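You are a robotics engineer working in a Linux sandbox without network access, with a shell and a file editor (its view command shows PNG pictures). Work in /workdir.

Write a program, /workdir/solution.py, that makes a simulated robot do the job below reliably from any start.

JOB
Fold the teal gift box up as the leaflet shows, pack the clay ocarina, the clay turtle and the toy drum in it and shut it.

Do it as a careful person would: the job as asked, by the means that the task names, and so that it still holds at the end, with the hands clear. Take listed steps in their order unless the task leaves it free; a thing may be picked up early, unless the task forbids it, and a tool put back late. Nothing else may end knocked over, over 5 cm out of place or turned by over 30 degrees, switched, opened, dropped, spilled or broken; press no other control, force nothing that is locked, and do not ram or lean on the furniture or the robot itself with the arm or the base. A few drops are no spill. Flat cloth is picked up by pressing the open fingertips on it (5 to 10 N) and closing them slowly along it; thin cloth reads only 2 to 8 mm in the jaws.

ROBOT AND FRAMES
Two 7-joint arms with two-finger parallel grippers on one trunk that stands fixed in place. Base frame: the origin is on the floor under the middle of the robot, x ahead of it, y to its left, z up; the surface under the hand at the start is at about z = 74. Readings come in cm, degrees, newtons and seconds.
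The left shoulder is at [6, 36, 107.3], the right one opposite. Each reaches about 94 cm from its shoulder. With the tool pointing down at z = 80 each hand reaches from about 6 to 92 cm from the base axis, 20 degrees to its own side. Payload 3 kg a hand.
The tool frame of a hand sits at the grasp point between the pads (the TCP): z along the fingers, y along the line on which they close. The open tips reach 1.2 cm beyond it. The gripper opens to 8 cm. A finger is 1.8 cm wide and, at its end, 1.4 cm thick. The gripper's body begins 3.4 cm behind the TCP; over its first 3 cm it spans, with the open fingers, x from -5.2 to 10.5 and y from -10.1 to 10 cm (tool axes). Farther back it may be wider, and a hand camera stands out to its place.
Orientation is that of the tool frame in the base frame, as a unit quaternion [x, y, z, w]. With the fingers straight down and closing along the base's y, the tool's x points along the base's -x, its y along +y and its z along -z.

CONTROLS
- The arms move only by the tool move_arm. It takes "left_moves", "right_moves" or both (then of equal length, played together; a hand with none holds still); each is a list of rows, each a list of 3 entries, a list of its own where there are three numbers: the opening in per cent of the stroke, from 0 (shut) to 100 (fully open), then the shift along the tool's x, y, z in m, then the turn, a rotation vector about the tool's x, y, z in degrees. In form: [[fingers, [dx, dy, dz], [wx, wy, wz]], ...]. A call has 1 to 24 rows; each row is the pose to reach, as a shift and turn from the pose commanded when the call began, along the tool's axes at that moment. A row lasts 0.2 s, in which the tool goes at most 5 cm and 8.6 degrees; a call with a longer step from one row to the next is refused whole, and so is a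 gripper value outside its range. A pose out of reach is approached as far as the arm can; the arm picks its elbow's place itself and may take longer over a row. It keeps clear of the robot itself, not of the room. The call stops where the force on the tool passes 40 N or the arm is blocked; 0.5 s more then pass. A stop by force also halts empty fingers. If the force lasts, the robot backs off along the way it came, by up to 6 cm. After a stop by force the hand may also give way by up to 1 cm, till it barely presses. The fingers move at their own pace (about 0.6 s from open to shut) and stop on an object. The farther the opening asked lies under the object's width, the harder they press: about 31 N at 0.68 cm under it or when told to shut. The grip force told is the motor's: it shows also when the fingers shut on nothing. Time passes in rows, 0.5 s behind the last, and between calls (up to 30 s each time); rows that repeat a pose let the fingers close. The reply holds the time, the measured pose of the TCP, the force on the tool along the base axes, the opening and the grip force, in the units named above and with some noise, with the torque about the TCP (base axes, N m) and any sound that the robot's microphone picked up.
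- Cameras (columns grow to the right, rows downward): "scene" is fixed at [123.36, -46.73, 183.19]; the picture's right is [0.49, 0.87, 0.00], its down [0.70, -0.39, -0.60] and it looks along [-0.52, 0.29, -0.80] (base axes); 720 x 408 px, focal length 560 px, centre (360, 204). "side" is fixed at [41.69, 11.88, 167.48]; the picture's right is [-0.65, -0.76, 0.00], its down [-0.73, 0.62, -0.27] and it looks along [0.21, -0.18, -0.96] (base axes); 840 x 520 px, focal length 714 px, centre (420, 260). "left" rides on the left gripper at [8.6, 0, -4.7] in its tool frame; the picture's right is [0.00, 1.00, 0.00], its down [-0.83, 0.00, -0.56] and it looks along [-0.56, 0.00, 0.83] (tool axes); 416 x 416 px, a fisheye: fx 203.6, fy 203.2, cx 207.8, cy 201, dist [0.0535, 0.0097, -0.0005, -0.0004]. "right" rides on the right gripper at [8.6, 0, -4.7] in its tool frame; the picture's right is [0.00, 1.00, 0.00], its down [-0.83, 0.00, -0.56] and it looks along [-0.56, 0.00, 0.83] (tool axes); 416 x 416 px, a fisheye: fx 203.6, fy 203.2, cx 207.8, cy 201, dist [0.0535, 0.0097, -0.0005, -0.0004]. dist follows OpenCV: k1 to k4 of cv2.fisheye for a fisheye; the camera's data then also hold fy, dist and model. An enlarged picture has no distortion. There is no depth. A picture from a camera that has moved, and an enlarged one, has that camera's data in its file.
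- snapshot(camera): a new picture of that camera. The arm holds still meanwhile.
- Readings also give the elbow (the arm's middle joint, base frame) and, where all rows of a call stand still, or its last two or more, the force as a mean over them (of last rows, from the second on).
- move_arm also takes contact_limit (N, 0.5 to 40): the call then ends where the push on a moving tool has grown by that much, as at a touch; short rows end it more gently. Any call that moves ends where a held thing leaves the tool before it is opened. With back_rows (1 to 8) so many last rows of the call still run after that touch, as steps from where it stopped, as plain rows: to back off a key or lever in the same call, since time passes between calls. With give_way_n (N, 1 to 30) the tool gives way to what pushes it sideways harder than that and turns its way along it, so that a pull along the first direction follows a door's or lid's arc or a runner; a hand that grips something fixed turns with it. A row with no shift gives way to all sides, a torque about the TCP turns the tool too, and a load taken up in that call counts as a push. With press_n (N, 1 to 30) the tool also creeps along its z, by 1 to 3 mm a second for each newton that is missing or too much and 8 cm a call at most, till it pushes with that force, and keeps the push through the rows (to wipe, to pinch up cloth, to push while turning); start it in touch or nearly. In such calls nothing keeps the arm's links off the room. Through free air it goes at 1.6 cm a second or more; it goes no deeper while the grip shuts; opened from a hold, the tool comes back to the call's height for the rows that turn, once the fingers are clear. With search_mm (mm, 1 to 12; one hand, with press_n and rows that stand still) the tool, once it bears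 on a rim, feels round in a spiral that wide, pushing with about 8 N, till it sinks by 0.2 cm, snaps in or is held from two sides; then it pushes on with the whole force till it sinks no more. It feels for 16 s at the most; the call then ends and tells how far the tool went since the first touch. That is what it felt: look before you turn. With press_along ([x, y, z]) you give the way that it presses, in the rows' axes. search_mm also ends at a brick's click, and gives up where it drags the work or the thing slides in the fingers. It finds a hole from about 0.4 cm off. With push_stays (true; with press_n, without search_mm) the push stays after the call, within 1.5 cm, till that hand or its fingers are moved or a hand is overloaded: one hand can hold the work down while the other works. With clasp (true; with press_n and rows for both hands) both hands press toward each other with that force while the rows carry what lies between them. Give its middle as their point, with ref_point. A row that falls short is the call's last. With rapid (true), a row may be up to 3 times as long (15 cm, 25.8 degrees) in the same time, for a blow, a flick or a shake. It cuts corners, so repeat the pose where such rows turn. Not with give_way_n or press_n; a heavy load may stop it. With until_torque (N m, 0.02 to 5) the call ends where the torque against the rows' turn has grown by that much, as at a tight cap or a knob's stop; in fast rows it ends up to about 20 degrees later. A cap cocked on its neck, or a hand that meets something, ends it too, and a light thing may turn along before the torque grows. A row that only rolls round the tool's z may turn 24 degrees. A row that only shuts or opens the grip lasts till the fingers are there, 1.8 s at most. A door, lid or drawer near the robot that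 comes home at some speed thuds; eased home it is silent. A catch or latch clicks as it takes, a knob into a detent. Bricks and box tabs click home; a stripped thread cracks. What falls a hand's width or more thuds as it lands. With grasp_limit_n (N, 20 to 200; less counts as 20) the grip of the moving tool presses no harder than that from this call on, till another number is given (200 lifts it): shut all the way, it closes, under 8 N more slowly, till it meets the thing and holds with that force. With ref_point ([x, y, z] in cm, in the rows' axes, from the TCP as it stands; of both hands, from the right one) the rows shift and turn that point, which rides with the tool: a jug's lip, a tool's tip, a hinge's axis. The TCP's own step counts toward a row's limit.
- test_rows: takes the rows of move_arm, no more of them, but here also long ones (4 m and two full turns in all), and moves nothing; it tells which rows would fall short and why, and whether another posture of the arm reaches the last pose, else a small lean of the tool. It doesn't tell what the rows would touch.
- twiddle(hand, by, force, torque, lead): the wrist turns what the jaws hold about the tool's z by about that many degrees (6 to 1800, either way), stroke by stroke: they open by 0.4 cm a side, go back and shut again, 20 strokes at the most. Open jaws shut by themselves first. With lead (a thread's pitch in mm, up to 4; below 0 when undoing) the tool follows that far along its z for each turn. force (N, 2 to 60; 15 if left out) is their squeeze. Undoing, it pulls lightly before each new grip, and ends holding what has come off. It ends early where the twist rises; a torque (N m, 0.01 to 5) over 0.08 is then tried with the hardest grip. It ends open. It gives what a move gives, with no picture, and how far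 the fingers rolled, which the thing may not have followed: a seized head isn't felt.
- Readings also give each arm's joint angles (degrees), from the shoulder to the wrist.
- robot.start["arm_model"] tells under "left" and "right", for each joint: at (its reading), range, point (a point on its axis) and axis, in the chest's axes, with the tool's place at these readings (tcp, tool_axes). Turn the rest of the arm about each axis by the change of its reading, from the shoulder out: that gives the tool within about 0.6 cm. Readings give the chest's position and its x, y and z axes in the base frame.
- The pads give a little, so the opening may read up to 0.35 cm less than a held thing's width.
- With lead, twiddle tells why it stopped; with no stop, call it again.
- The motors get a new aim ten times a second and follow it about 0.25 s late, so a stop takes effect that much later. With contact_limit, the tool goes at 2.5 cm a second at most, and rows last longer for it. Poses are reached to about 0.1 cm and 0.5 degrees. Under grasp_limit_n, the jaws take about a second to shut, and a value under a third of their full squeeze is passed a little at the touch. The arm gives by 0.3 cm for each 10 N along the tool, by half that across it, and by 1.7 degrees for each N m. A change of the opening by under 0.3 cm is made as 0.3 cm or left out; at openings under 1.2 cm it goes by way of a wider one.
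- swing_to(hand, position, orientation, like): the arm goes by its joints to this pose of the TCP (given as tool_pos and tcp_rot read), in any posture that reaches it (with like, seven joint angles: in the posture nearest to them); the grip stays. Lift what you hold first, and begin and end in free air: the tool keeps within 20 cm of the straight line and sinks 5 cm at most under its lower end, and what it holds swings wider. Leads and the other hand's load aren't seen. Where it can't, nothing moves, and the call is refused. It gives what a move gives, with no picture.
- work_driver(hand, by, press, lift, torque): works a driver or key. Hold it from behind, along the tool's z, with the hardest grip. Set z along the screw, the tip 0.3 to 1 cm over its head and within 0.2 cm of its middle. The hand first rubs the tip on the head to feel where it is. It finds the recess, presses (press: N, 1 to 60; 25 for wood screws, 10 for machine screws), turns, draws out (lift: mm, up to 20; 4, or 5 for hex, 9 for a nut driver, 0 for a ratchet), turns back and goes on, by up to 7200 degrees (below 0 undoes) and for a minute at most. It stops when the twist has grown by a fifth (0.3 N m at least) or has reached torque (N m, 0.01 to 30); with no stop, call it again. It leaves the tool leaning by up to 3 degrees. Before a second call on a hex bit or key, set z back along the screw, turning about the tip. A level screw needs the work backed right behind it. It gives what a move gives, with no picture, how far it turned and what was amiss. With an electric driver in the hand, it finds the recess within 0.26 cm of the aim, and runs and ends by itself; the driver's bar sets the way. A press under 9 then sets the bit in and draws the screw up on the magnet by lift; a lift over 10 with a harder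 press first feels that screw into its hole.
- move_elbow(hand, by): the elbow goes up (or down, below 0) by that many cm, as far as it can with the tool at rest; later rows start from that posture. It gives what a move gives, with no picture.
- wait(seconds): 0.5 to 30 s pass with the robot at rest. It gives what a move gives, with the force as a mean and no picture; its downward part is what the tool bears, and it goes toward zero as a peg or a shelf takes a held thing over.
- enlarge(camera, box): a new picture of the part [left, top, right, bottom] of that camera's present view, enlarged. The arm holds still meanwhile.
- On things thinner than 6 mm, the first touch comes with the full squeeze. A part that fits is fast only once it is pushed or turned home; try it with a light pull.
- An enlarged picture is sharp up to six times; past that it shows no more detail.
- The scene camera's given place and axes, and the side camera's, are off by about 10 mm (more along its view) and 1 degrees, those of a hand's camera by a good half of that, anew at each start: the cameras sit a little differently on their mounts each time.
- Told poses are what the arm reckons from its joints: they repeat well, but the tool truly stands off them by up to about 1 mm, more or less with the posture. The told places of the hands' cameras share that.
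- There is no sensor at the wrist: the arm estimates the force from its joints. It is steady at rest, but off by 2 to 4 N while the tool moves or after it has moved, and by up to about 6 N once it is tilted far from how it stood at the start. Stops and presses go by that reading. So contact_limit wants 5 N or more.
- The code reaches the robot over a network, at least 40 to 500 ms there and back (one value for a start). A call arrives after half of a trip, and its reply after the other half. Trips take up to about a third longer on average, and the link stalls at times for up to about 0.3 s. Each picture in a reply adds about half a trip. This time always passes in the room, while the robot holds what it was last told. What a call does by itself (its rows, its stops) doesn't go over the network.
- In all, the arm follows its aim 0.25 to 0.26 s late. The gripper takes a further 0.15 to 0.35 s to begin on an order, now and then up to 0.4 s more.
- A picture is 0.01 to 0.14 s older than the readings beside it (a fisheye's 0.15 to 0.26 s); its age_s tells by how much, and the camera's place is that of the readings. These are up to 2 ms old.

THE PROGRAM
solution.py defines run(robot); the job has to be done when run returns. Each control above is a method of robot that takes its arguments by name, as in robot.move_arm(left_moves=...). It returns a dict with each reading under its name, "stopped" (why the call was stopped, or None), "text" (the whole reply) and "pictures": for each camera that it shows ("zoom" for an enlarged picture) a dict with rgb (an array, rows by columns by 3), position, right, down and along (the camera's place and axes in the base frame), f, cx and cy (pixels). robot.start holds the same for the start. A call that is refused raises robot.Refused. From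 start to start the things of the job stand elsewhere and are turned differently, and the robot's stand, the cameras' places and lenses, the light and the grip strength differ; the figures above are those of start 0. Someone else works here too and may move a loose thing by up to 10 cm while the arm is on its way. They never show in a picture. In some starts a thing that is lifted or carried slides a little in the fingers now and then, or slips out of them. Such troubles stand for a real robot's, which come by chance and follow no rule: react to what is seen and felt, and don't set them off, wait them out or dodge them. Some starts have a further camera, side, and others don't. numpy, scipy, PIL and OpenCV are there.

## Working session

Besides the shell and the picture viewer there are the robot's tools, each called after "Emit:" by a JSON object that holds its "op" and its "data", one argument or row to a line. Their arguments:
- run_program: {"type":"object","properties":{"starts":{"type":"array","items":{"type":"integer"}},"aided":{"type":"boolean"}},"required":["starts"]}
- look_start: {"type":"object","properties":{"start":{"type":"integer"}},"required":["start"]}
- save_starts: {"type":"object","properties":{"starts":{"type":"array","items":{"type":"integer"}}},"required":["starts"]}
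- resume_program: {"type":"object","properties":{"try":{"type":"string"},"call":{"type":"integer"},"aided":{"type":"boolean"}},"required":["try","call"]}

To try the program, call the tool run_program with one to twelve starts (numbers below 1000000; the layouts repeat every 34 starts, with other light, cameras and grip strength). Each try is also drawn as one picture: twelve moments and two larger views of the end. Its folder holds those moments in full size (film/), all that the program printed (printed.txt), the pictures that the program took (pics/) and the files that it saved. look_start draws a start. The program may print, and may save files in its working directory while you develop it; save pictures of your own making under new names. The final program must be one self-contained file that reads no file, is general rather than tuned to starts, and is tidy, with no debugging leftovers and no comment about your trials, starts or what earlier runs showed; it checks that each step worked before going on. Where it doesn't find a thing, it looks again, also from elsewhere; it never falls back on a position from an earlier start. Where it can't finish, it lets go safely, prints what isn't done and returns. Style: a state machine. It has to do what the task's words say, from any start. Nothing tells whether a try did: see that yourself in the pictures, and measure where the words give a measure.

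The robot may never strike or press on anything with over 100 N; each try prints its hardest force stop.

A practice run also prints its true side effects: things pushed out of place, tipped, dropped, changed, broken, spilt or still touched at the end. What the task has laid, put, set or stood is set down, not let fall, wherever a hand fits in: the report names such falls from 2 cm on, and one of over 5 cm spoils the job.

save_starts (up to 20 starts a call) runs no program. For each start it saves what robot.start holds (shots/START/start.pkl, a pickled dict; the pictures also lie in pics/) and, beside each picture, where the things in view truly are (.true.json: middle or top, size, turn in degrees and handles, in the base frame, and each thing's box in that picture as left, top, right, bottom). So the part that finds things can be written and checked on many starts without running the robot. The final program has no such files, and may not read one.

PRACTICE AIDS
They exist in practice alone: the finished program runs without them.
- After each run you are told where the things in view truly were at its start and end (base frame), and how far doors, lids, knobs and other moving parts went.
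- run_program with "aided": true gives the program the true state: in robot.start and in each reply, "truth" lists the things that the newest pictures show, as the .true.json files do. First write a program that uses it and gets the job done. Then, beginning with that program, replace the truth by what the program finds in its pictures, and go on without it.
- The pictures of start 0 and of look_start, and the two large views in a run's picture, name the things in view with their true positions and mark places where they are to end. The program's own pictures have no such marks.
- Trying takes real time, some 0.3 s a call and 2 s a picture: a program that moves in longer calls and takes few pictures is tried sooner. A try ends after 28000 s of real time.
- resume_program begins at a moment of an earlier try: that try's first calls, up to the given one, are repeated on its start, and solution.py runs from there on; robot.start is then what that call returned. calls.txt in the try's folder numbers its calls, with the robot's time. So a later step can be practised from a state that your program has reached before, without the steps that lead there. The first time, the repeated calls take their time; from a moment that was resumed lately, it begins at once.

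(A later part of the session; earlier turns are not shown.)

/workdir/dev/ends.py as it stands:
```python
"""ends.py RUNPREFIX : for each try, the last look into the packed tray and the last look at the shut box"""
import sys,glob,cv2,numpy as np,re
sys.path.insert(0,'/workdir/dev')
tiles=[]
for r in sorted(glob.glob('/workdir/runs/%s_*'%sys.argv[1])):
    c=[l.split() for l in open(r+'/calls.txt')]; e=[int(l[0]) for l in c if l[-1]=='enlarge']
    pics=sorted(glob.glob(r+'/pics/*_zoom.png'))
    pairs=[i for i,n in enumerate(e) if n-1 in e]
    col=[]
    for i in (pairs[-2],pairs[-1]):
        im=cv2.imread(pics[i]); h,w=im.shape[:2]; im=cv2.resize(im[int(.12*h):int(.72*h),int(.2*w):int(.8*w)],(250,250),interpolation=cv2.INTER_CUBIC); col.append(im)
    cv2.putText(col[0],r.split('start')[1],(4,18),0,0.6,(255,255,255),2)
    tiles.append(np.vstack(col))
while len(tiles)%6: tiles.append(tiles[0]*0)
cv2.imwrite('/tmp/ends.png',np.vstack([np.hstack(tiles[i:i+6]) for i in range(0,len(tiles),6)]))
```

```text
truly, parts that move: teal gift box left back ear turns from 90 (shut) to 0 (open) degrees: 0 at the start, -48.4 to 164.5 on the way, 89.5 at the end; teal gift box left side turns from 90 (shut) to 0 (open) degrees: -0 at the start, -3.4 to 152.9 on the way, 89.8 at the end; teal gift box back wall turns from 90 (shut) to 0 (open) degrees: -0 at the start, -0.5 to 90.5 on the way, 86.6 at the end; teal gift box left lid wing turns from 90 (shut) to 0 (open) degrees: 0 at the start, 0 to 171.1 on the way, 91.9 at the end; teal gift box left front ear turns from 90 (shut) to 0 (open) degrees: -0 at the start, -48.5 to 166.2 on the way, 89.6 at the end; teal gift box lid turns from 90 (shut) to 0 (open) degrees: 0 at the start, -0.7 to 95.1 on the way, 95.1 at the end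; teal gift box front wall turns from 90 (shut) to 0 (open) degrees: -0 at the start, -0 to 90.5 on the way, 89.5 at the end; teal gift box right back ear turns from 90 (shut) to 0 (open) degrees: 0 at the start, -48.9 to 164.9 on the way, 89.5 at the end
Trouble with pack: the clay ocarina has slipped out
The box is folded, packed and shut.

start 275: the program ran to its end; ended at 856 s after 367 calls; force stops 0; side effects: none; picture: runs/133_start275/film.png
truly, at the start (base frame, cm): teal gift box middle [55.8, 0.8, 74.1], turned 71.0 degrees; clay ocarina middle [68.6, 21.2, 75.1], turned -109.0 degrees; teal gift box inside top [55.6, 0.8, 74.3], turned 71.0 degrees; clay turtle middle [55.6, 24.5, 75.1], turned -91.0 degrees; toy drum middle [45.1, 23.7, 75.1], turned -163.0 degrees; leaflet middle [52.6, 39.6, 87.3], turned 1.0 degrees; teal gift box left back ear middle [43.3, -5.8, 74.1], turned to 0.0 degrees (shut 90.0, open 0.0); teal gift box left side middle [52.5, -8.9, 74.1], turned to -0.0 degrees (shut 90.0, open 0.0); teal gift box back wall middle [46.6, 3.9, 74.1], turned to -0.0 degrees (shut 90.0, open 0.0); teal gift box left lid wing middle [34.6, -1.7, 74.1], turned to 0.0 degrees (shut 90.0, open 0.0); teal gift box left front ear middle [61.7, -12.0, 74.1], turned to -0.0 degrees (shut 90.0, open 0.0); teal gift box lid middle [37.9, 6.9, 74.1], turned to 0.0 degrees (shut 90.0, open 0.0); teal gift box front wall middle [65.0, -2.4, 74.1], turned to -0.0 degrees (shut 90.0, open 0.0); teal gift box wall top middle [67.7, -3.3, 74.1], turned to -0.0 degrees (shut 90.0, open 0.0); teal gift box right lid wing middle [40.5, 15.6, 74.1], turned to 0.0 degrees (shut 90.0, open 0.0); teal gift box right back ear middle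 [49.9, 13.5, 74.1], turned to 0.0 degrees (shut 90.0, open 0.0)
truly, at the end (base frame, cm): teal gift box middle [62.0, 3.2, 74.1], turned 88.0 degrees; clay ocarina middle [60.5, 0.0, 75.4], turned -92.0 degrees; teal gift box inside top [61.8, 3.2, 74.3], turned 88.0 degrees; clay turtle middle [60.3, 6.4, 75.4], turned 85.0 degrees; toy drum middle [65.3, 3.9, 75.4], turned 129.0 degrees; teal gift box right lid wing middle [61.7, 10.4, 77.0], turned to 92.5 degrees (shut 90.0, open 0.0); teal gift box left lid wing middle [61.3, -3.9, 77.0], turned to 92.8 degrees (shut 90.0, open 0.0); teal gift box right side middle [62.2, 10.9, 76.7], turned to 89.8 degrees (shut 90.0, open 0.0); teal gift box left side middle [61.8, -4.3, 76.7], turned to 91.5 degrees (shut 90.0, open 0.0); teal gift box lid middle [61.3, 3.3, 78.9], turned to 95.1 degrees (shut 90.0, open 0.0); teal gift box right back ear middle [55.3, 8.2, 76.7], turned to 89.5 degrees (shut 90.0, open 0.0); teal gift box wall top middle [68.9, 3.0, 79.3], turned to 86.5 degrees (shut 90.0, open 0.0); teal gift box left back ear middle [55.0, -1.3, 76.6], turned to 89.5 degrees (shut 90.0, open 0.0); teal gift box right front ear middle [69.0, 7.8, 76.7], turned to 89.6 degrees (shut 90.0, open 0.0); teal gift box left front ear middle [68.7, -1.6, 76.6], turned to 89.6 degrees (shut 90.0, open 0.0); leaflet middle [52.6, 39.6, 87.3], turned 1.0 degrees
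truly, parts that move: teal gift box left back ear turns from 90 (shut) to 0 (open) degrees: 0 at the start, -49 to 166.3 on the way, 89.5 at the end; teal gift box left side turns from 90 (shut) to 0 (open) degrees: -0 at the start, -6.3 to 153 on the way, 91.5 at the end; teal gift box back wall turns from 90 (shut) to 0 (open) degrees: -0 at the start, -0.5 to 90.5 on the way, 87.7 at the end; teal gift box left lid wing turns from 90 (shut) to 0 (open) degrees: 0 at the start, 0 to 172 on the way, 92.8 at the end; teal gift box left front ear turns from 90 (shut) to 0 (open) degrees: -0 at the start, -49.1 to 166 on the way, 89.6 at the end; teal gift box lid turns from 90 (shut) to 0 (open) degrees: 0 at the start, -0.7 to 95.1 on the way, 95.1 at the end; teal gift box front wall turns from 90 (shut) to 0 (open) degrees: -0 at the start, -0 to 90.5 on the way, 89.4 at the end; teal gift box wall top turns from 90 (shut) to 0 (open) degrees: -0 at the start, -0 to 97.9 on the way, 86.5 at the end
The box is folded, packed and shut.

start 276: the program ran to its end; ended at 832 s after 401 calls; force stops 1, the hardest at 40 N; side effects: none; picture: runs/133_start276/film.png
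truly, at the start (base frame, cm): teal gift box middle [68.2, -17.6, 74.1], turned 110.0 degrees; clay ocarina middle [81.9, 5.6, 75.1], turned 27.0 degrees; teal gift box inside top [68.0, -17.7, 74.3], turned 110.0 degrees; clay turtle middle [66.3, 3.2, 75.1], turned 109.0 degrees; toy drum middle [51.9, 2.4, 75.1], turned 13.0 degrees; leaflet middle [63.7, 20.2, 87.3], turned -1.0 degrees; teal gift box left lid wing middle [53.1, -32.7, 74.1], turned to 0.0 degrees (shut 90.0, open 0.0); teal gift box left back ear middle [62.5, -30.5, 74.1], turned to 0.0 degrees (shut 90.0, open 0.0); teal gift box lid middle [50.3, -24.0, 74.1], turned to 0.0 degrees (shut 90.0, open 0.0); teal gift box lid flap middle [42.1, -26.9, 74.1], turned to 0.0 degrees (shut 90.0, open 0.0); teal gift box back wall middle [59.0, -20.9, 74.1], turned to -0.0 degrees (shut 90.0, open 0.0); teal gift box left side middle [71.6, -27.3, 74.1], turned to -0.0 degrees (shut 90.0, open 0.0); teal gift box right lid wing middle [47.0, -15.5, 74.1], turned to 0.0 degrees (shut 90.0, open 0.0); teal gift box right back ear middle [55.6, -11.3, 74.1], turned to 0.0 degrees (shut 90.0, open 0.0); teal gift box right side middle [64.8, -8.0, 74.1], turned to -0.0 degrees (shut 90.0, open 0.0); teal gift box right front ear middle [74.0, -4.8, 74.1], turned to -0.0 degrees (shut 90.0, open 0.0)
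truly, at the end (base frame, cm): teal gift box middle [57.5, -6.4, 74.1], turned 89.0 degrees; clay ocarina middle [56.1, -9.9, 75.4], turned 74.0 degrees; teal gift box inside top [57.3, -6.4, 74.3], turned 89.0 degrees; clay turtle middle [55.9, -3.7, 75.4], turned -82.0 degrees; toy drum middle [61.0, -6.9, 75.4], turned 113.0 degrees; leaflet middle [63.8, 20.3, 87.3], turned -1.0 degrees; teal gift box left lid wing middle [56.9, -13.5, 77.1], turned to 91.2 degrees (shut 90.0, open 0.0); teal gift box right lid wing middle [57.1, 0.8, 77.1], turned to 91.2 degrees (shut 90.0, open 0.0); teal gift box left side middle [57.4, -14.0, 76.7], turned to 90.1 degrees (shut 90.0, open 0.0); teal gift box right side middle [57.6, 1.3, 76.7], turned to 90.2 degrees (shut 90.0, open 0.0); teal gift box lid middle [56.8, -6.4, 79.0], turned to 94.6 degrees (shut 90.0, open 0.0); teal gift box wall top middle [64.3, -6.5, 79.3], turned to 84.3 degrees (shut 90.0, open 0.0); teal gift box left back ear middle [50.6, -11.1, 76.7], turned to 89.5 degrees (shut 90.0, open 0.0); teal gift box right back ear middle [50.7, -1.5, 76.7], turned to 89.5 degrees (shut 90.0, open 0.0); teal gift box left front ear middle [64.2, -11.2, 76.7], turned to 89.6 degrees (shut 90.0, open 0.0); teal gift box right front ear middle [64.4, -1.8, 76.7], turned to 89.6 degrees (shut 90.0, open 0.0)
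truly, parts that move: teal gift box left lid wing turns from 90 (shut) to 0 (open) degrees: 0 at the start, 0 to 171.4 on the way, 91.2 at the end; teal gift box left back ear turns from 90 (shut) to 0 (open) degrees: 0 at the start, -50.2 to 166 on the way, 89.5 at the end; teal gift box lid turns from 90 (shut) to 0 (open) degrees: 0 at the start, -0.7 to 94.6 on the way, 94.6 at the end; teal gift box lid flap turns from 90 (shut) to 0 (open) degrees: 0 at the start, -0.1 to 109.4 on the way, 85.2 at the end; teal gift box back wall turns from 90 (shut) to 0 (open) degrees: -0 at the start, -0.8 to 90.5 on the way, 86.6 at the end; teal gift box left side turns from 90 (shut) to 0 (open) degrees: -0 at the start, -0 to 153.3 on the way, 90.1 at the end; teal gift box right lid wing turns from 90 (shut) to 0 (open) degrees: 0 at the start, 0 to 171.2 on the way, 91.2 at the end; teal gift box right back ear turns from 90 (shut) to 0 (open) degrees: 0 at the start, -48.8 to 164 on the way, 89.5 at the end
The box is folded, packed and shut.

start 277: the program ran to its end; ended at 906 s after 436 calls; force stops 0; side effects: none; picture: runs/133_start277/film.png
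truly, at the start (base frame, cm): teal gift box middle [57.1, -8.1, 74.1], turned 101.0 degrees; clay ocarina middle [66.0, 7.6, 75.1], turned -22.0 degrees; teal gift box inside top [56.9, -8.1, 74.3], turned 101.0 degrees; clay turtle middle [41.1, 6.7, 75.1], turned 118.0 degrees; toy drum middle [49.4, 7.4, 75.1], turned -159.0 degrees; leaflet middle [53.9, 23.8, 87.3], turned -4.0 degrees; teal gift box left side middle [59.0, -18.1, 74.1], turned to -0.0 degrees (shut 90.0, open 0.0); teal gift box left back ear middle [49.6, -20.0, 74.1], turned to 0.0 degrees (shut 90.0, open 0.0); teal gift box right side middle [55.1, 1.9, 74.1], turned to -0.0 degrees (shut 90.0, open 0.0); teal gift box left front ear middle [68.6, -16.2, 74.1], turned to -0.0 degrees (shut 90.0, open 0.0); teal gift box right front ear middle [64.7, 3.8, 74.1], turned to -0.0 degrees (shut 90.0, open 0.0); teal gift box left lid wing middle [40.0, -20.8, 74.1], turned to 0.0 degrees (shut 90.0, open 0.0); teal gift box back wall middle [47.5, -10.0, 74.1], turned to -0.0 degrees (shut 90.0, open 0.0); teal gift box right back ear middle [45.6, 0.0, 74.1], turned to 0.0 degrees (shut 90.0, open 0.0); teal gift box front wall middle [66.6, -6.2, 74.1], turned to -0.0 degrees (shut 90.0, open 0.0); teal gift box lid middle [38.5, -11.8, 74.1], turned to 0.0 degrees (shut 90.0, open 0.0)
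truly, at the end (base frame, cm): teal gift box middle [57.0, -7.4, 74.1], turned 90.0 degrees; clay ocarina middle [55.2, -11.0, 75.4], turned -54.0 degrees; teal gift box inside top [56.8, -7.4, 74.3], turned 90.0 degrees; clay turtle middle [55.2, -5.6, 75.4], turned -100.0 degrees; toy drum middle [60.2, -8.1, 75.4], turned 146.0 degrees; leaflet middle [53.9, 23.8, 87.3], turned -4.0 degrees; teal gift box right lid wing middle [56.5, -0.3, 77.0], turned to 91.0 degrees (shut 90.0, open 0.0); teal gift box left lid wing middle [56.5, -14.6, 77.0], turned to 91.6 degrees (shut 90.0, open 0.0); teal gift box right side middle [57.0, 0.2, 76.7], turned to 89.6 degrees (shut 90.0, open 0.0); teal gift box left side middle [56.9, -15.1, 76.7], turned to 90.5 degrees (shut 90.0, open 0.0); teal gift box lid middle [56.3, -7.4, 79.0], turned to 94.6 degrees (shut 90.0, open 0.0); teal gift box right back ear middle [50.2, -2.6, 76.7], turned to 89.5 degrees (shut 90.0, open 0.0); teal gift box left back ear middle [50.1, -12.2, 76.7], turned to 89.5 degrees (shut 90.0, open 0.0); teal gift box wall top middle [63.8, -7.5, 79.3], turned to 84.1 degrees (shut 90.0, open 0.0); teal gift box right front ear middle [63.9, -2.7, 76.7], turned to 89.6 degrees (shut 90.0, open 0.0); teal gift box left front ear middle [63.8, -12.2, 76.7], turned to 89.6 degrees (shut 90.0, open 0.0)
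truly, parts that move: teal gift box left side turns from 90 (shut) to 0 (open) degrees: -0 at the start, -0 to 151.9 on the way, 90.5 at the end; teal gift box left back ear turns from 90 (shut) to 0 (open) degrees: 0 at the start, -45.2 to 162.6 on the way, 89.5 at the end; teal gift box right side turns from 90 (shut) to 0 (open) degrees: -0 at the start, -0 to 151.5 on the way, 89.6 at the end; teal gift box left front ear turns from 90 (shut) to 0 (open) degrees: -0 at the start, -45.2 to 160.5 on the way, 89.6 at the end; teal gift box right front ear turns from 90 (shut) to 0 (open) degrees: -0 at the start, -43.9 to 159.1 on the way, 89.6 at the end; teal gift box left lid wing turns from 90 (shut) to 0 (open) degrees: 0 at the start, 0 to 172 on the way, 91.6 at the end; teal gift box back wall turns from 90 (shut) to 0 (open) degrees: -0 at the start, -0.2 to 90.5 on the way, 87.7 at the end; teal gift box right back ear turns from 90 (shut) to 0 (open) degrees: 0 at the start, -43.8 to 160.9 on the way, 89.5 at the end
Trouble with front wall: the right hand did not get hold of the card
Trouble with front wall: the right hand did not get hold of the card
Trouble with front wall: the right hand did not get hold of the card
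Trouble with front wall: the right hand did not get hold of the card
The box is folded, packed and shut.

start 278: the program ran to its end; ended at 899 s after 399 calls; force stops 0; side effects: none; picture: runs/133_start278/film.png
truly, at the start (base frame, cm): teal gift box middle [51.8, -1.6, 74.1], turned -114.0 degrees; clay ocarina middle [69.7, 21.8, 75.1], turned -45.0 degrees; teal gift box inside top [52.0, -1.7, 74.3], turned -114.0 degrees; clay turtle middle [70.3, 11.7, 75.1], turned -14.0 degrees; toy drum middle [61.8, 17.7, 75.1], turned 70.0 degrees; teal gift box right back ear middle [56.4, -14.9, 74.1], turned to 0.0 degrees (shut 90.0, open 0.0); teal gift box right lid wing middle [65.6, -17.8, 74.1], turned to 0.0 degrees (shut 90.0, open 0.0); teal gift box back wall middle [60.7, -5.6, 74.1], turned to -0.0 degrees (shut 90.0, open 0.0); teal gift box lid middle [69.1, -9.4, 74.1], turned to 0.0 degrees (shut 90.0, open 0.0); teal gift box right side middle [47.6, -10.9, 74.1], turned to -0.0 degrees (shut 90.0, open 0.0); leaflet middle [58.5, 37.2, 87.3], turned 2.0 degrees; teal gift box lid flap middle [77.0, -13.0, 74.1], turned to 0.0 degrees (shut 90.0, open 0.0); teal gift box left lid wing middle [73.1, -1.2, 74.1], turned to 0.0 degrees (shut 90.0, open 0.0); teal gift box left back ear middle [64.8, 3.7, 74.1], turned to 0.0 degrees (shut 90.0, open 0.0); teal gift box right front ear middle [38.7, -6.9, 74.1], turned to -0.0 degrees (shut 90.0, open 0.0); teal gift box left side middle [56.0, 7.7, 74.1], turned to -0.0 degrees (shut 90.0, open 0.0)
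truly, at the end (base frame, cm): teal gift box middle [56.1, -4.7, 74.1], turned 89.0 degrees; clay ocarina middle [54.7, -2.0, 75.4], turned 91.0 degrees; teal gift box inside top [55.9, -4.7, 74.3], turned 89.0 degrees; clay turtle middle [55.0, -6.9, 75.4], turned 63.0 degrees; toy drum middle [59.0, -5.1, 75.4], turned 151.0 degrees; teal gift box right lid wing middle [55.7, 2.4, 77.1], turned to 91.6 degrees (shut 90.0, open 0.0); teal gift box left lid wing middle [55.5, -11.9, 77.1], turned to 91.7 degrees (shut 90.0, open 0.0); teal gift box right side middle [56.1, 2.9, 76.7], turned to 89.9 degrees (shut 90.0, open 0.0); teal gift box left side middle [56.0, -12.3, 76.7], turned to 91.1 degrees (shut 90.0, open 0.0); teal gift box lid middle [55.4, -4.7, 79.0], turned to 94.4 degrees (shut 90.0, open 0.0); teal gift box right back ear middle [49.3, 0.1, 76.7], turned to 89.5 degrees (shut 90.0, open 0.0); teal gift box wall top middle [62.9, -4.8, 79.3], turned to 83.8 degrees (shut 90.0, open 0.0); teal gift box left back ear middle [49.2, -9.4, 76.6], turned to 89.5 degrees (shut 90.0, open 0.0); teal gift box right front ear middle [62.9, -0.1, 76.7], turned to 89.6 degrees (shut 90.0, open 0.0); teal gift box left front ear middle [62.9, -9.5, 76.6], turned to 89.6 degrees (shut 90.0, open 0.0); teal gift box back wall middle [48.8, -4.7, 76.7], turned to 87.7 degrees (shut 90.0, open 0.0)
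truly, parts that move: teal gift box right back ear turns from 90 (shut) to 0 (open) degrees: 0 at the start, -46.1 to 162.8 on the way, 89.5 at the end; teal gift box right lid wing turns from 90 (shut) to 0 (open) degrees: 0 at the start, 0 to 170.9 on the way, 91.6 at the end; teal gift box back wall turns from 90 (shut) to 0 (open) degrees: -0 at the start, -0.1 to 90.5 on the way, 87.7 at the end; teal gift box lid turns from 90 (shut) to 0 (open) degrees: 0 at the start, -0.7 to 94.4 on the way, 94.4 at the end; teal gift box right side turns from 90 (shut) to 0 (open) degrees: -0 at the start, -8.6 to 152.1 on the way, 89.9 at the end; teal gift box lid flap turns from 90 (shut) to 0 (open) degrees: 0 at the start, 0 to 111.3 on the way, 85.3 at the end; teal gift box left lid wing turns from 90 (shut) to 0 (open) degrees: 0 at the start, 0 to 171.1 on the way, 91.7 at the end; teal gift box left back ear turns from 90 (shut) to 0 (open) degrees: 0 at the start, -45.3 to 161.8 on the way, 89.5 at the end
Trouble with inner wall: the right hand slipped off the ears
The box is folded, packed and shut.

start 279: the program ran to its end; ended at 1133 s after 529 calls; force stops 1, the hardest at 40 N; side effects: none; picture: runs/133_start279/film.png
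truly, at the start (base frame, cm): teal gift box middle [64.8, -2.4, 74.1], turned 94.0 degrees; clay ocarina middle [75.9, 15.2, 75.1], turned -32.0 degrees; teal gift box inside top [64.6, -2.4, 74.3], turned 94.0 degrees; clay turtle middle [62.1, 17.4, 75.1], turned 91.0 degrees; toy drum middle [46.2, 12.8, 75.1], turned 102.0 degrees; leaflet middle [61.4, 37.6, 87.3], turned 0.0 degrees; teal gift box left back ear middle [55.8, -13.2, 74.1], turned to 0.0 degrees (shut 90.0, open 0.0); teal gift box left lid wing middle [46.2, -12.8, 74.1], turned to 0.0 degrees (shut 90.0, open 0.0); teal gift box left side middle [65.5, -12.6, 74.1], turned to -0.0 degrees (shut 90.0, open 0.0); teal gift box lid middle [45.9, -3.7, 74.1], turned to 0.0 degrees (shut 90.0, open 0.0); teal gift box back wall middle [55.0, -3.0, 74.1], turned to -0.0 degrees (shut 90.0, open 0.0); teal gift box lid flap middle [37.2, -4.3, 74.1], turned to 0.0 degrees (shut 90.0, open 0.0); teal gift box right back ear middle [54.4, 7.1, 74.1], turned to 0.0 degrees (shut 90.0, open 0.0); teal gift box right side middle [64.0, 7.8, 74.1], turned to -0.0 degrees (shut 90.0, open 0.0); teal gift box left front ear middle [75.2, -11.9, 74.1], turned to -0.0 degrees (shut 90.0, open 0.0); teal gift box right lid wing middle [44.9, 5.4, 74.1], turned to 0.0 degrees (shut 90.0, open 0.0)
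truly, at the end (base frame, cm): teal gift box middle [60.2, 0.2, 74.1], turned 90.0 degrees; clay ocarina middle [58.9, -2.1, 75.4], turned 60.0 degrees; teal gift box inside top [60.0, 0.2, 74.3], turned 90.0 degrees; clay turtle middle [61.2, 3.6, 75.4], turned 90.0 degrees; toy drum middle [63.4, -3.5, 75.4], turned -140.0 degrees; teal gift box left lid wing middle [59.7, -7.0, 77.0], turned to 91.5 degrees (shut 90.0, open 0.0); teal gift box right lid wing middle [59.7, 7.4, 77.0], turned to 90.0 degrees (shut 90.0, open 0.0); teal gift box left side middle [60.2, -7.5, 76.7], turned to 90.5 degrees (shut 90.0, open 0.0); teal gift box right side middle [60.2, 7.8, 76.7], turned to 89.7 degrees (shut 90.0, open 0.0); teal gift box lid middle [59.5, 0.2, 79.0], turned to 94.7 degrees (shut 90.0, open 0.0); teal gift box wall top middle [67.0, 0.2, 79.3], turned to 85.2 degrees (shut 90.0, open 0.0); teal gift box right back ear middle [53.3, 5.0, 76.7], turned to 89.7 degrees (shut 90.0, open 0.0); teal gift box left back ear middle [53.3, -4.6, 76.7], turned to 89.5 degrees (shut 90.0, open 0.0); teal gift box left front ear middle [67.0, -4.5, 76.7], turned to 89.6 degrees (shut 90.0, open 0.0); teal gift box right front ear middle [67.0, 4.9, 76.7], turned to 89.6 degrees (shut 90.0, open 0.0); leaflet middle [61.4, 37.6, 87.3], turned 0.0 degrees
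truly, parts that move: teal gift box left back ear turns from 90 (shut) to 0 (open) degrees: 0 at the start, -52 to 163.7 on the way, 89.5 at the end; teal gift box left lid wing turns from 90 (shut) to 0 (open) degrees: 0 at the start, 0 to 171.4 on the way, 91.5 at the end; teal gift box left side turns from 90 (shut) to 0 (open) degrees: -0 at the start, -5.4 to 153.8 on the way, 90.5 at the end; teal gift box lid turns from 90 (shut) to 0 (open) degrees: 0 at the start, -1.3 to 94.7 on the way, 94.7 at the end; teal gift box back wall turns from 90 (shut) to 0 (open) degrees: -0 at the start, -0.5 to 90.5 on the way, 86.6 at the end; teal gift box lid flap turns from 90 (shut) to 0 (open) degrees: 0 at the start, 0 to 106.5 on the way, 85 at the end; teal gift box right back ear turns from 90 (shut) to 0 (open) degrees: 0 at the start, -47.4 to 166.6 on the way, 89.7 at the end; teal gift box right side turns from 90 (shut) to 0 (open) degrees: -0 at the start, -0 to 152.6 on the way, 89.7 at the end
Trouble with front wall: the right hand did not get hold of the card
Trouble with front wall: the right hand did not get hold of the card
Trouble with front wall: the right hand did not get hold of the card
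Trouble with front wall: the right hand did not get hold of the card
Trouble with wings: stopped in row 5 (right hand): the force on the tool passed its limit at 40 N (the readings are from after the stop); the commanded pose is now the measured one
Trouble with pack: the clay ocarina has slipped out
Trouble with pack: the clay ocarina was missed
Trouble with pack: the right hand fell short of its pose
While letting go: the right hand fell short of its pose
While letting go: the right hand fell short of its pose
Trouble with pack: the left hand fell short of its pose
Trouble with pack: the right hand fell short of its pose
Trouble with pack: the right hand fell short of its pose
The box is folded, packed and shut.

start 280: the program ran to its end; ended at 986 s after 420 calls; force stops 1, the hardest at 40 N; side effects: none; picture: runs/133_start280/film.png
truly, at the start (base frame, cm): teal gift box middle [62.2, -10.6, 74.1], turned 80.0 degrees; clay ocarina middle [73.4, 9.6, 75.1], turned -92.0 degrees; teal gift box inside top [62.0, -10.5, 74.3], turned 80.0 degrees; clay turtle middle [58.0, 13.9, 75.1], turned -79.0 degrees; toy drum middle [44.3, 12.0, 75.1], turned 73.0 degrees; leaflet middle [66.1, 29.1, 87.3], turned 2.0 degrees; teal gift box left side middle [60.5, -20.6, 74.1], turned to -0.0 degrees (shut 90.0, open 0.0); teal gift box left front ear middle [70.1, -22.3, 74.1], turned to -0.0 degrees (shut 90.0, open 0.0); teal gift box left back ear middle [50.9, -19.0, 74.1], turned to 0.0 degrees (shut 90.0, open 0.0); teal gift box front wall middle [71.8, -12.2, 74.1], turned to -0.0 degrees (shut 90.0, open 0.0); teal gift box wall top middle [74.6, -12.7, 74.1], turned to -0.0 degrees (shut 90.0, open 0.0); teal gift box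 back wall middle [52.6, -8.9, 74.1], turned to -0.0 degrees (shut 90.0, open 0.0); teal gift box inner wall middle [77.4, -13.2, 74.1], turned to -0.0 degrees (shut 90.0, open 0.0); teal gift box right back ear middle [54.4, 1.1, 74.1], turned to 0.0 degrees (shut 90.0, open 0.0); teal gift box right lid wing middle [44.8, 1.7, 74.1], turned to 0.0 degrees (shut 90.0, open 0.0); teal gift box right side middle [63.9, -0.5, 74.1], turned to -0.0 degrees (shut 90.0, open 0.0)
truly, at the end (base frame, cm): teal gift box middle [59.2, -3.5, 74.1], turned 89.0 degrees; clay ocarina middle [57.8, -6.8, 75.4], turned -95.0 degrees; teal gift box inside top [59.0, -3.5, 74.3], turned 89.0 degrees; clay turtle middle [57.7, -0.1, 75.4], turned 89.0 degrees; toy drum middle [62.3, -2.6, 75.4], turned 138.0 degrees; teal gift box right lid wing middle [58.8, 3.6, 77.0], turned to 92.6 degrees (shut 90.0, open 0.0); teal gift box right side middle [59.2, 4.1, 76.7], turned to 89.9 degrees (shut 90.0, open 0.0); teal gift box left lid wing middle [58.6, -10.6, 77.0], turned to 92.8 degrees (shut 90.0, open 0.0); teal gift box left side middle [59.1, -11.1, 76.7], turned to 90.5 degrees (shut 90.0, open 0.0); leaflet middle [66.1, 29.1, 87.3], turned 2.0 degrees; teal gift box lid middle [58.5, -3.5, 79.0], turned to 94.7 degrees (shut 90.0, open 0.0); teal gift box right back ear middle [52.4, 1.4, 76.7], turned to 89.5 degrees (shut 90.0, open 0.0); teal gift box wall top middle [66.0, -3.6, 79.3], turned to 88.7 degrees (shut 90.0, open 0.0); teal gift box left back ear middle [52.3, -8.2, 76.7], turned to 89.5 degrees (shut 90.0, open 0.0); teal gift box right front ear middle [66.1, 1.1, 76.7], turned to 89.6 degrees (shut 90.0, open 0.0); teal gift box left front ear middle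 [65.9, -8.3, 76.7], turned to 89.6 degrees (shut 90.0, open 0.0)
truly, parts that move: teal gift box left side turns from 90 (shut) to 0 (open) degrees: -0 at the start, -0 to 150.4 on the way, 90.5 at the end; teal gift box left front ear turns from 90 (shut) to 0 (open) degrees: -0 at the start, -39.8 to 162.6 on the way, 89.6 at the end; teal gift box left back ear turns from 90 (shut) to 0 (open) degrees: 0 at the start, -39.8 to 164.8 on the way, 89.5 at the end; teal gift box front wall turns from 90 (shut) to 0 (open) degrees: -0 at the start, -0 to 90.3 on the way, 89.4 at the end; teal gift box wall top turns from 90 (shut) to 0 (open) degrees: -0 at the start, -0 to 98.1 on the way, 88.7 at the end; teal gift box back wall turns from 90 (shut) to 0 (open) degrees: -0 at the start, -0.6 to 90.5 on the way, 86.6 at the end; teal gift box inner wall turns from 90 (shut) to 0 (open) degrees: -0 at the start, -3.1 to 110.5 on the way, 90.5 at the end; teal gift box right back ear turns from 90 (shut) to 0 (open) degrees: 0 at the start, -42.3 to 164 on the way, 89.5 at the end
Trouble with back wall: stopped in row 8 (left hand): the force on the tool passed its limit at 40 N (the readings are from after the stop); the commanded pose is now the measured one
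The box is folded, packed and shut.

start 281: the program ran to its end; ended at 805 s after 386 calls; force stops 0; side effects: none; picture: runs/133_start281/film.png
truly, at the start (base frame, cm): teal gift box middle [51.4, -10.8, 74.1], turned 108.0 degrees; clay ocarina middle [72.5, 4.1, 75.1], turned 40.0 degrees; teal gift box inside top [51.2, -10.9, 74.3], turned 108.0 degrees; clay turtle middle [52.6, 6.5, 75.1], turned -141.0 degrees; toy drum middle [40.8, 9.4, 75.1], turned -163.0 degrees; leaflet middle [47.4, 25.2, 87.3], turned 1.0 degrees; teal gift box left back ear middle [45.4, -23.5, 74.1], turned to 0.0 degrees (shut 90.0, open 0.0); teal gift box left side middle [54.6, -20.5, 74.1], turned to -0.0 degrees (shut 90.0, open 0.0); teal gift box left lid wing middle [36.0, -25.5, 74.1], turned to 0.0 degrees (shut 90.0, open 0.0); teal gift box back wall middle [42.1, -13.9, 74.1], turned to -0.0 degrees (shut 90.0, open 0.0); teal gift box left front ear middle [63.8, -17.4, 74.1], turned to -0.0 degrees (shut 90.0, open 0.0); teal gift box lid middle [33.4, -16.7, 74.1], turned to 0.0 degrees (shut 90.0, open 0.0); teal gift box right front ear middle [57.4, 1.9, 74.1], turned to -0.0 degrees (shut 90.0, open 0.0); teal gift box front wall middle [60.6, -7.8, 74.1], turned to -0.0 degrees (shut 90.0, open 0.0); teal gift box lid flap middle [25.1, -19.5, 74.1], turned to 0.0 degrees (shut 90.0, open 0.0); teal gift box right side middle [48.2, -1.1, 74.1], turned to -0.0 degrees (shut 90.0, open 0.0)
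truly, at the end (base frame, cm): teal gift box middle [58.0, -5.5, 74.1], turned 89.0 degrees; clay ocarina middle [56.5, -9.0, 75.4], turned 88.0 degrees; teal gift box inside top [57.9, -5.5, 74.3], turned 89.0 degrees; clay turtle middle [56.3, -3.4, 75.4], turned -92.0 degrees; toy drum middle [61.1, -6.0, 75.4], turned -68.0 degrees; teal gift box left lid wing middle [57.4, -12.7, 77.1], turned to 91.1 degrees (shut 90.0, open 0.0); teal gift box right lid wing middle [57.7, 1.6, 77.1], turned to 90.9 degrees (shut 90.0, open 0.0); teal gift box left side middle [57.9, -13.2, 76.7], turned to 90.5 degrees (shut 90.0, open 0.0); teal gift box right side middle [58.2, 2.1, 76.7], turned to 89.5 degrees (shut 90.0, open 0.0); leaflet middle [47.4, 25.2, 87.3], turned 1.0 degrees; teal gift box lid middle [57.3, -5.5, 79.1], turned to 94.0 degrees (shut 90.0, open 0.0); teal gift box right back ear middle [51.3, -0.6, 76.7], turned to 89.5 degrees (shut 90.0, open 0.0); teal gift box wall top middle [64.9, -5.7, 79.3], turned to 82.9 degrees (shut 90.0, open 0.0); teal gift box left back ear middle [51.1, -10.2, 76.7], turned to 89.5 degrees (shut 90.0, open 0.0); teal gift box left front ear middle [64.8, -10.4, 76.7], turned to 89.6 degrees (shut 90.0, open 0.0); teal gift box right front ear middle [65.0, -1.0, 76.7], turned to 89.6 degrees (shut 90.0, open 0.0)
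truly, parts that move: teal gift box left back ear turns from 90 (shut) to 0 (open) degrees: 0 at the start, -49.8 to 164.7 on the way, 89.5 at the end; teal gift box left side turns from 90 (shut) to 0 (open) degrees: -0 at the start, -0 to 153.2 on the way, 90.5 at the end; teal gift box left lid wing turns from 90 (shut) to 0 (open) degrees: 0 at the start, 0 to 171.8 on the way, 91.1 at the end; teal gift box back wall turns from 90 (shut) to 0 (open) degrees: -0 at the start, -0.9 to 90.5 on the way, 86.5 at the end; teal gift box left front ear turns from 90 (shut) to 0 (open) degrees: -0 at the start, -49.9 to 161.7 on the way, 89.6 at the end; teal gift box lid turns from 90 (shut) to 0 (open) degrees: 0 at the start, -0.6 to 94 on the way, 94 at the end; teal gift box right front ear turns from 90 (shut) to 0 (open) degrees: -0 at the start, -49.3 to 161.9 on the way, 89.6 at the end; teal gift box front wall turns from 90 (shut) to 0 (open) degrees: -0 at the start, -0 to 90.1 on the way, 89.5 at the end
The box is folded, packed and shut.

start 282: the program ran to its end; ended at 1182 s after 533 calls; force stops 1, the hardest at 40 N; side effects: none; picture: runs/133_start282/film.png
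truly, at the start (base frame, cm): teal gift box middle [70.1, -15.7, 74.1], turned 73.0 degrees; clay ocarina middle [77.9, 4.3, 75.1], turned 116.0 degrees; teal gift box inside top [69.9, -15.7, 74.3], turned 73.0 degrees; clay turtle middle [65.3, 6.4, 75.1], turned 52.0 degrees; toy drum middle [57.5, 5.8, 75.1], turned -80.0 degrees; leaflet middle [59.5, 23.5, 87.3], turned -2.0 degrees; teal gift box left back ear middle [57.8, -22.6, 74.1], turned to 0.0 degrees (shut 90.0, open 0.0); teal gift box left side middle [67.0, -25.5, 74.1], turned to -0.0 degrees (shut 90.0, open 0.0); teal gift box back wall middle [60.8, -12.8, 74.1], turned to -0.0 degrees (shut 90.0, open 0.0); teal gift box left lid wing middle [49.0, -18.7, 74.1], turned to 0.0 degrees (shut 90.0, open 0.0); teal gift box left front ear middle [76.3, -28.4, 74.1], turned to -0.0 degrees (shut 90.0, open 0.0); teal gift box lid middle [52.0, -10.1, 74.1], turned to 0.0 degrees (shut 90.0, open 0.0); teal gift box front wall middle [79.3, -18.6, 74.1], turned to -0.0 degrees (shut 90.0, open 0.0); teal gift box right back ear middle [63.9, -3.1, 74.1], turned to 0.0 degrees (shut 90.0, open 0.0); teal gift box wall top middle [82.1, -19.5, 74.1], turned to -0.0 degrees (shut 90.0, open 0.0); teal gift box right side middle [73.1, -6.0, 74.1], turned to -0.0 degrees (shut 90.0, open 0.0)
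truly, at the end (base frame, cm): teal gift box middle [58.0, -5.4, 74.1], turned 89.0 degrees; clay ocarina middle [56.6, -8.6, 75.4], turned 87.0 degrees; teal gift box inside top [57.9, -5.4, 74.3], turned 89.0 degrees; clay turtle middle [56.6, -3.0, 75.4], turned -84.0 degrees; toy drum middle [61.5, -5.9, 75.4], turned 61.0 degrees; leaflet middle [59.5, 23.5, 87.3], turned -2.0 degrees; teal gift box right lid wing middle [57.6, 1.7, 77.0], turned to 92.1 degrees (shut 90.0, open 0.0); teal gift box left lid wing middle [57.5, -12.5, 77.0], turned to 91.9 degrees (shut 90.0, open 0.0); teal gift box right side middle [58.1, 2.2, 76.7], turned to 91.3 degrees (shut 90.0, open 0.0); teal gift box left side middle [58.0, -13.0, 76.7], turned to 90.9 degrees (shut 90.0, open 0.0); teal gift box lid middle [57.3, -5.4, 79.0], turned to 94.7 degrees (shut 90.0, open 0.0); teal gift box right back ear middle [51.2, -0.6, 76.6], turned to 89.5 degrees (shut 90.0, open 0.0); teal gift box wall top middle [64.9, -5.5, 79.3], turned to 82.6 degrees (shut 90.0, open 0.0); teal gift box left back ear middle [51.1, -10.1, 76.7], turned to 89.5 degrees (shut 90.0, open 0.0); teal gift box left front ear middle [64.8, -10.2, 76.7], turned to 89.6 degrees (shut 90.0, open 0.0); teal gift box right front ear middle [64.9, -0.8, 76.6], turned to 89.6 degrees (shut 90.0, open 0.0)
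truly, parts that move: teal gift box left back ear turns from 90 (shut) to 0 (open) degrees: 0 at the start, -48.3 to 169.3 on the way, 89.5 at the end; teal gift box left side turns from 90 (shut) to 0 (open) degrees: -0 at the start, -0 to 152.8 on the way, 90.9 at the end; teal gift box back wall turns from 90 (shut) to 0 (open) degrees: -0 at the start, -0.8 to 90.5 on the way, 86.6 at the end; teal gift box left lid wing turns from 90 (shut) to 0 (open) degrees: 0 at the start, 0 to 171.3 on the way, 91.9 at the end; teal gift box left front ear turns from 90 (shut) to 0 (open) degrees: -0 at the start, -48.3 to 163 on the way, 89.6 at the end; teal gift box lid turns from 90 (shut) to 0 (open) degrees: 0 at the start, -0.7 to 94.7 on the way, 94.7 at the end; teal gift box front wall turns from 90 (shut) to 0 (open) degrees: -0 at the start, -0 to 90.5 on the way, 89.5 at the end; teal gift box right back ear turns from 90 (shut) to 0 (open) degrees: 0 at the start, -43.7 to 165.5 on the way, 89.5 at the end
Trouble with inner wall: stopped in row 3 (right hand): the force on the tool passed its limit at 40 N (the readings are from after the stop); the commanded pose is now the measured one
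The box is folded, packed and shut.

start 283: the program ran to its end; ended at 866 s after 363 calls; force stops 0; side effects: none; picture: runs/133_start283/film.png
truly, at the start (base frame, cm): teal gift box middle [63.3, -2.7, 74.1], turned 84.0 degrees; clay ocarina middle [84.6, 8.5, 75.1], turned 11.0 degrees; teal gift box inside top [63.1, -2.7, 74.3], turned 84.0 degrees; clay turtle middle [70.1, 14.5, 75.1], turned 0.0 degrees; toy drum middle [48.6, 15.7, 75.1], turned -156.0 degrees; teal gift box left side middle [62.3, -12.9, 74.1], turned to -0.0 degrees (shut 90.0, open 0.0); teal gift box left back ear middle [52.7, -11.9, 74.1], turned to 0.0 degrees (shut 90.0, open 0.0); teal gift box left front ear middle [72.0, -13.8, 74.1], turned to -0.0 degrees (shut 90.0, open 0.0); teal gift box right lid wing middle [45.1, 8.3, 74.1], turned to 0.0 degrees (shut 90.0, open 0.0); teal gift box right back ear middle [54.7, 8.4, 74.1], turned to 0.0 degrees (shut 90.0, open 0.0); teal gift box left lid wing middle [43.3, -9.9, 74.1], turned to 0.0 degrees (shut 90.0, open 0.0); leaflet middle [72.9, 32.4, 87.3], turned 7.0 degrees; teal gift box back wall middle [53.6, -1.8, 74.1], turned to -0.0 degrees (shut 90.0, open 0.0); teal gift box front wall middle [73.0, -3.7, 74.1], turned to -0.0 degrees (shut 90.0, open 0.0); teal gift box wall top middle [75.9, -4.0, 74.1], turned to -0.0 degrees (shut 90.0, open 0.0); teal gift box right side middle [64.3, 7.4, 74.1], turned to -0.0 degrees (shut 90.0, open 0.0)
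truly, at the end (base frame, cm): teal gift box middle [62.2, 2.2, 74.1], turned 88.0 degrees; clay ocarina middle [60.7, -0.1, 75.4], turned 96.0 degrees; teal gift box inside top [62.0, 2.2, 74.3], turned 88.0 degrees; clay turtle middle [60.3, 5.0, 75.4], turned -148.0 degrees; toy drum middle [65.5, 2.9, 75.4], turned -14.0 degrees; teal gift box left lid wing middle [61.5, -4.9, 77.1], turned to 92.1 degrees (shut 90.0, open 0.0); teal gift box right lid wing middle [62.0, 9.4, 77.1], turned to 92.7 degrees (shut 90.0, open 0.0); teal gift box left side middle [61.9, -5.3, 76.7], turned to 91.5 degrees (shut 90.0, open 0.0); teal gift box right side middle [62.5, 9.9, 76.7], turned to 89.6 degrees (shut 90.0, open 0.0); leaflet middle [72.9, 32.4, 87.3], turned 7.0 degrees; teal gift box lid middle [61.5, 2.3, 79.0], turned to 94.5 degrees (shut 90.0, open 0.0); teal gift box right back ear middle [55.5, 7.3, 76.7], turned to 89.5 degrees (shut 90.0, open 0.0); teal gift box left back ear middle [55.2, -2.3, 76.6], turned to 89.5 degrees (shut 90.0, open 0.0); teal gift box wall top middle [69.1, 2.0, 79.3], turned to 83.8 degrees (shut 90.0, open 0.0); teal gift box left front ear middle [68.9, -2.7, 76.6], turned to 89.6 degrees (shut 90.0, open 0.0); teal gift box right front ear middle [69.2, 6.7, 76.7], turned to 89.6 degrees (shut 90.0, open 0.0)
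truly, parts that move: teal gift box left side turns from 90 (shut) to 0 (open) degrees: -0 at the start, -0 to 151.7 on the way, 91.5 at the end; teal gift box left back ear turns from 90 (shut) to 0 (open) degrees: 0 at the start, -44.3 to 165.4 on the way, 89.5 at the end; teal gift box left front ear turns from 90 (shut) to 0 (open) degrees: -0 at the start, -44.4 to 162.2 on the way, 89.6 at the end; teal gift box right lid wing turns from 90 (shut) to 0 (open) degrees: 0 at the start, 0 to 172 on the way, 92.7 at the end; teal gift box right back ear turns from 90 (shut) to 0 (open) degrees: 0 at the start, -39.3 to 163.1 on the way, 89.5 at the end; teal gift box left lid wing turns from 90 (shut) to 0 (open) degrees: 0 at the start, 0 to 171 on the way, 92.1 at the end; teal gift box back wall turns from 90 (shut) to 0 (open) degrees: -0 at the start, -0.4 to 90.5 on the way, 87.7 at the end; teal gift box front wall turns from 90 (shut) to 0 (open) degrees: -0 at the start, -0 to 90.5 on the way, 89.5 at the end
The box is folded, packed and shut.
```

```bash
cd /workdir && python3 dev/ends.py 133; ls runs/133_start277 runs/133_start277/pics | head -30; cat dev/adopt2.py; head -c 1500 runs/133_start277/calls.txt
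```

```text
runs/133_start277:
calls.txt
film
film.png
pics
printed.txt
solution.py

runs/133_start277/pics:
000_left.json
000_left.png
000_right.json
000_right.png
000_scene.json
000_scene.png
000_side.json
000_side.png
004_zoom.json
004_zoom.png
005_zoom.json
005_zoom.png
008_zoom.json
008_zoom.png
009_zoom.json
009_zoom.png
011_zoom.json
011_zoom.png
012_zoom.json
012_zoom.png
022_zoom.json
"""adopt2.py RUN FIRSTCALL : replays the looks of the front wall phase of a final run and writes checkpoints"""
from adopt import *
run,first=sys.argv[1],int(sys.argv[2])
box,mounts,desk,toys=survey(run); P,T=pairs(run); P=[p for p in P if p>=first]
class J(Job):
    def __init__(s): pass
j=J(); V=views(run,P[0],mounts); folds={**dict.fromkeys(SIDES,78),**dict.fromkeys(EARS,86),'wall top':32,'inner wall':13}
j.loose=SIDES+FRONT; j.box=min((fit_box(V,x,j.loose) for x in search_box(V,folds)),key=lambda b:misfit(V,b))
open('/workdir/runs/%s/log.txt'%run,'w')
for i,call in enumerate(P):
    V=views(run,call,mounts); j.expected=[{}, {'front wall':40},TRAY][min(i,2)]
    if i==2: j.loose=SIDES+FRONT+BACK_EARS
    b=j.box=j.match(V); state='front wall' if i<2 else 'inner wall'
    print(call,b.stand.round(1),'%.3f'%misfit(V,b),[round(b.folds[k]) for k in SIDES+FRONT+BACK_EARS])
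    pickle.dump(dict(state=state,mounts=mounts,loose=j.loose,stand=b.stand,folds=b.folds,toys={n:tuple(t) for n,t in toys.items()},desk=desk.__dict__,clicks=0),open('/workdir/runs/%s/ck%03d.pkl'%(run,call),'wb'))
    open('/workdir/runs/%s/log.txt'%run,'a').write('STATE %s call %d t%.0f\n'%(state,call,T[call]))
1 1.2 s move_arm
2 3.1 s move_arm
3 4.3 s swing_to
4 4.4 s enlarge
5 4.5 s enlarge
6 8.7 s move_arm
7 8.7 s enlarge
8 8.9 s enlarge
9 12.5 s move_arm
10 12.6 s enlarge
11 12.8 s enlarge
12 19.4 s move_arm
13 20.8 s move_arm
14 22.3 s move_arm
15 25.3 s move_arm
16 26.5 s move_arm
17 27.9 s move_arm
18 29.5 s move_arm
19 29.5 s enlarge
20 29.7 s enlarge
21 32.9 s move_arm
22 35.7 s move_arm
23 37.2 s move_arm
24 38.6 s move_arm
25 41.3 s move_arm
26 43.1 s move_arm
27 45.6 s move_arm
28 46.4 s move_arm
29 47.7 s move_arm
30 48.5 s move_arm
31 50.1 s move_arm
32 50.9 s move_arm
33 51.7 s move_arm
34 55.9 s move_arm
35 57.3 s move_arm
36 60.8 s move_arm
37 66.0 s move_arm
38 69.4 s move_arm
39 71.4 s move_arm
40 72.2 s move_arm
41 73.8 s move_arm
42 75.6 s move_arm
43 77.2 s swing_to
44 77.3 s enlarge
45 77.5 s enlarge
46 80.9 s move_arm
47 83.7 s move_arm
48 85.0 s move_arm
49 86.4 s move_arm
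50 89.3 s move_arm
51 90.9 s move_arm
52 93.5 s move_arm
53 94.3 s move_arm
54 96.4 s move_arm
55 97.2 s move_arm
56 98.0 s move_arm
57 102.2 s move_arm
58 103.6 s move_arm
59 107.1 s move_arm
60 112.3 s move_arm
61 115.7 s move_arm
62 117.8 s move_arm
63 118.6 s move_arm
64 120.8 s move_arm
65 122.5 s move_arm
66 124.1 s swing_to
67 125.4 s swing_to
68 125.5 s enlarge
69 125.6 s enlarge
70 129.0 s move_arm
71 131.3 s move_arm
72 134.3 s move_arm
73 135.5 s move_arm
74 138.7 s move_arm
75 144.1 s move_arm
76 145.6 s move_arm
77 148.3 s move_arm
78 151.3 s move_arm
79 156.7 s move_arm
80 15
```

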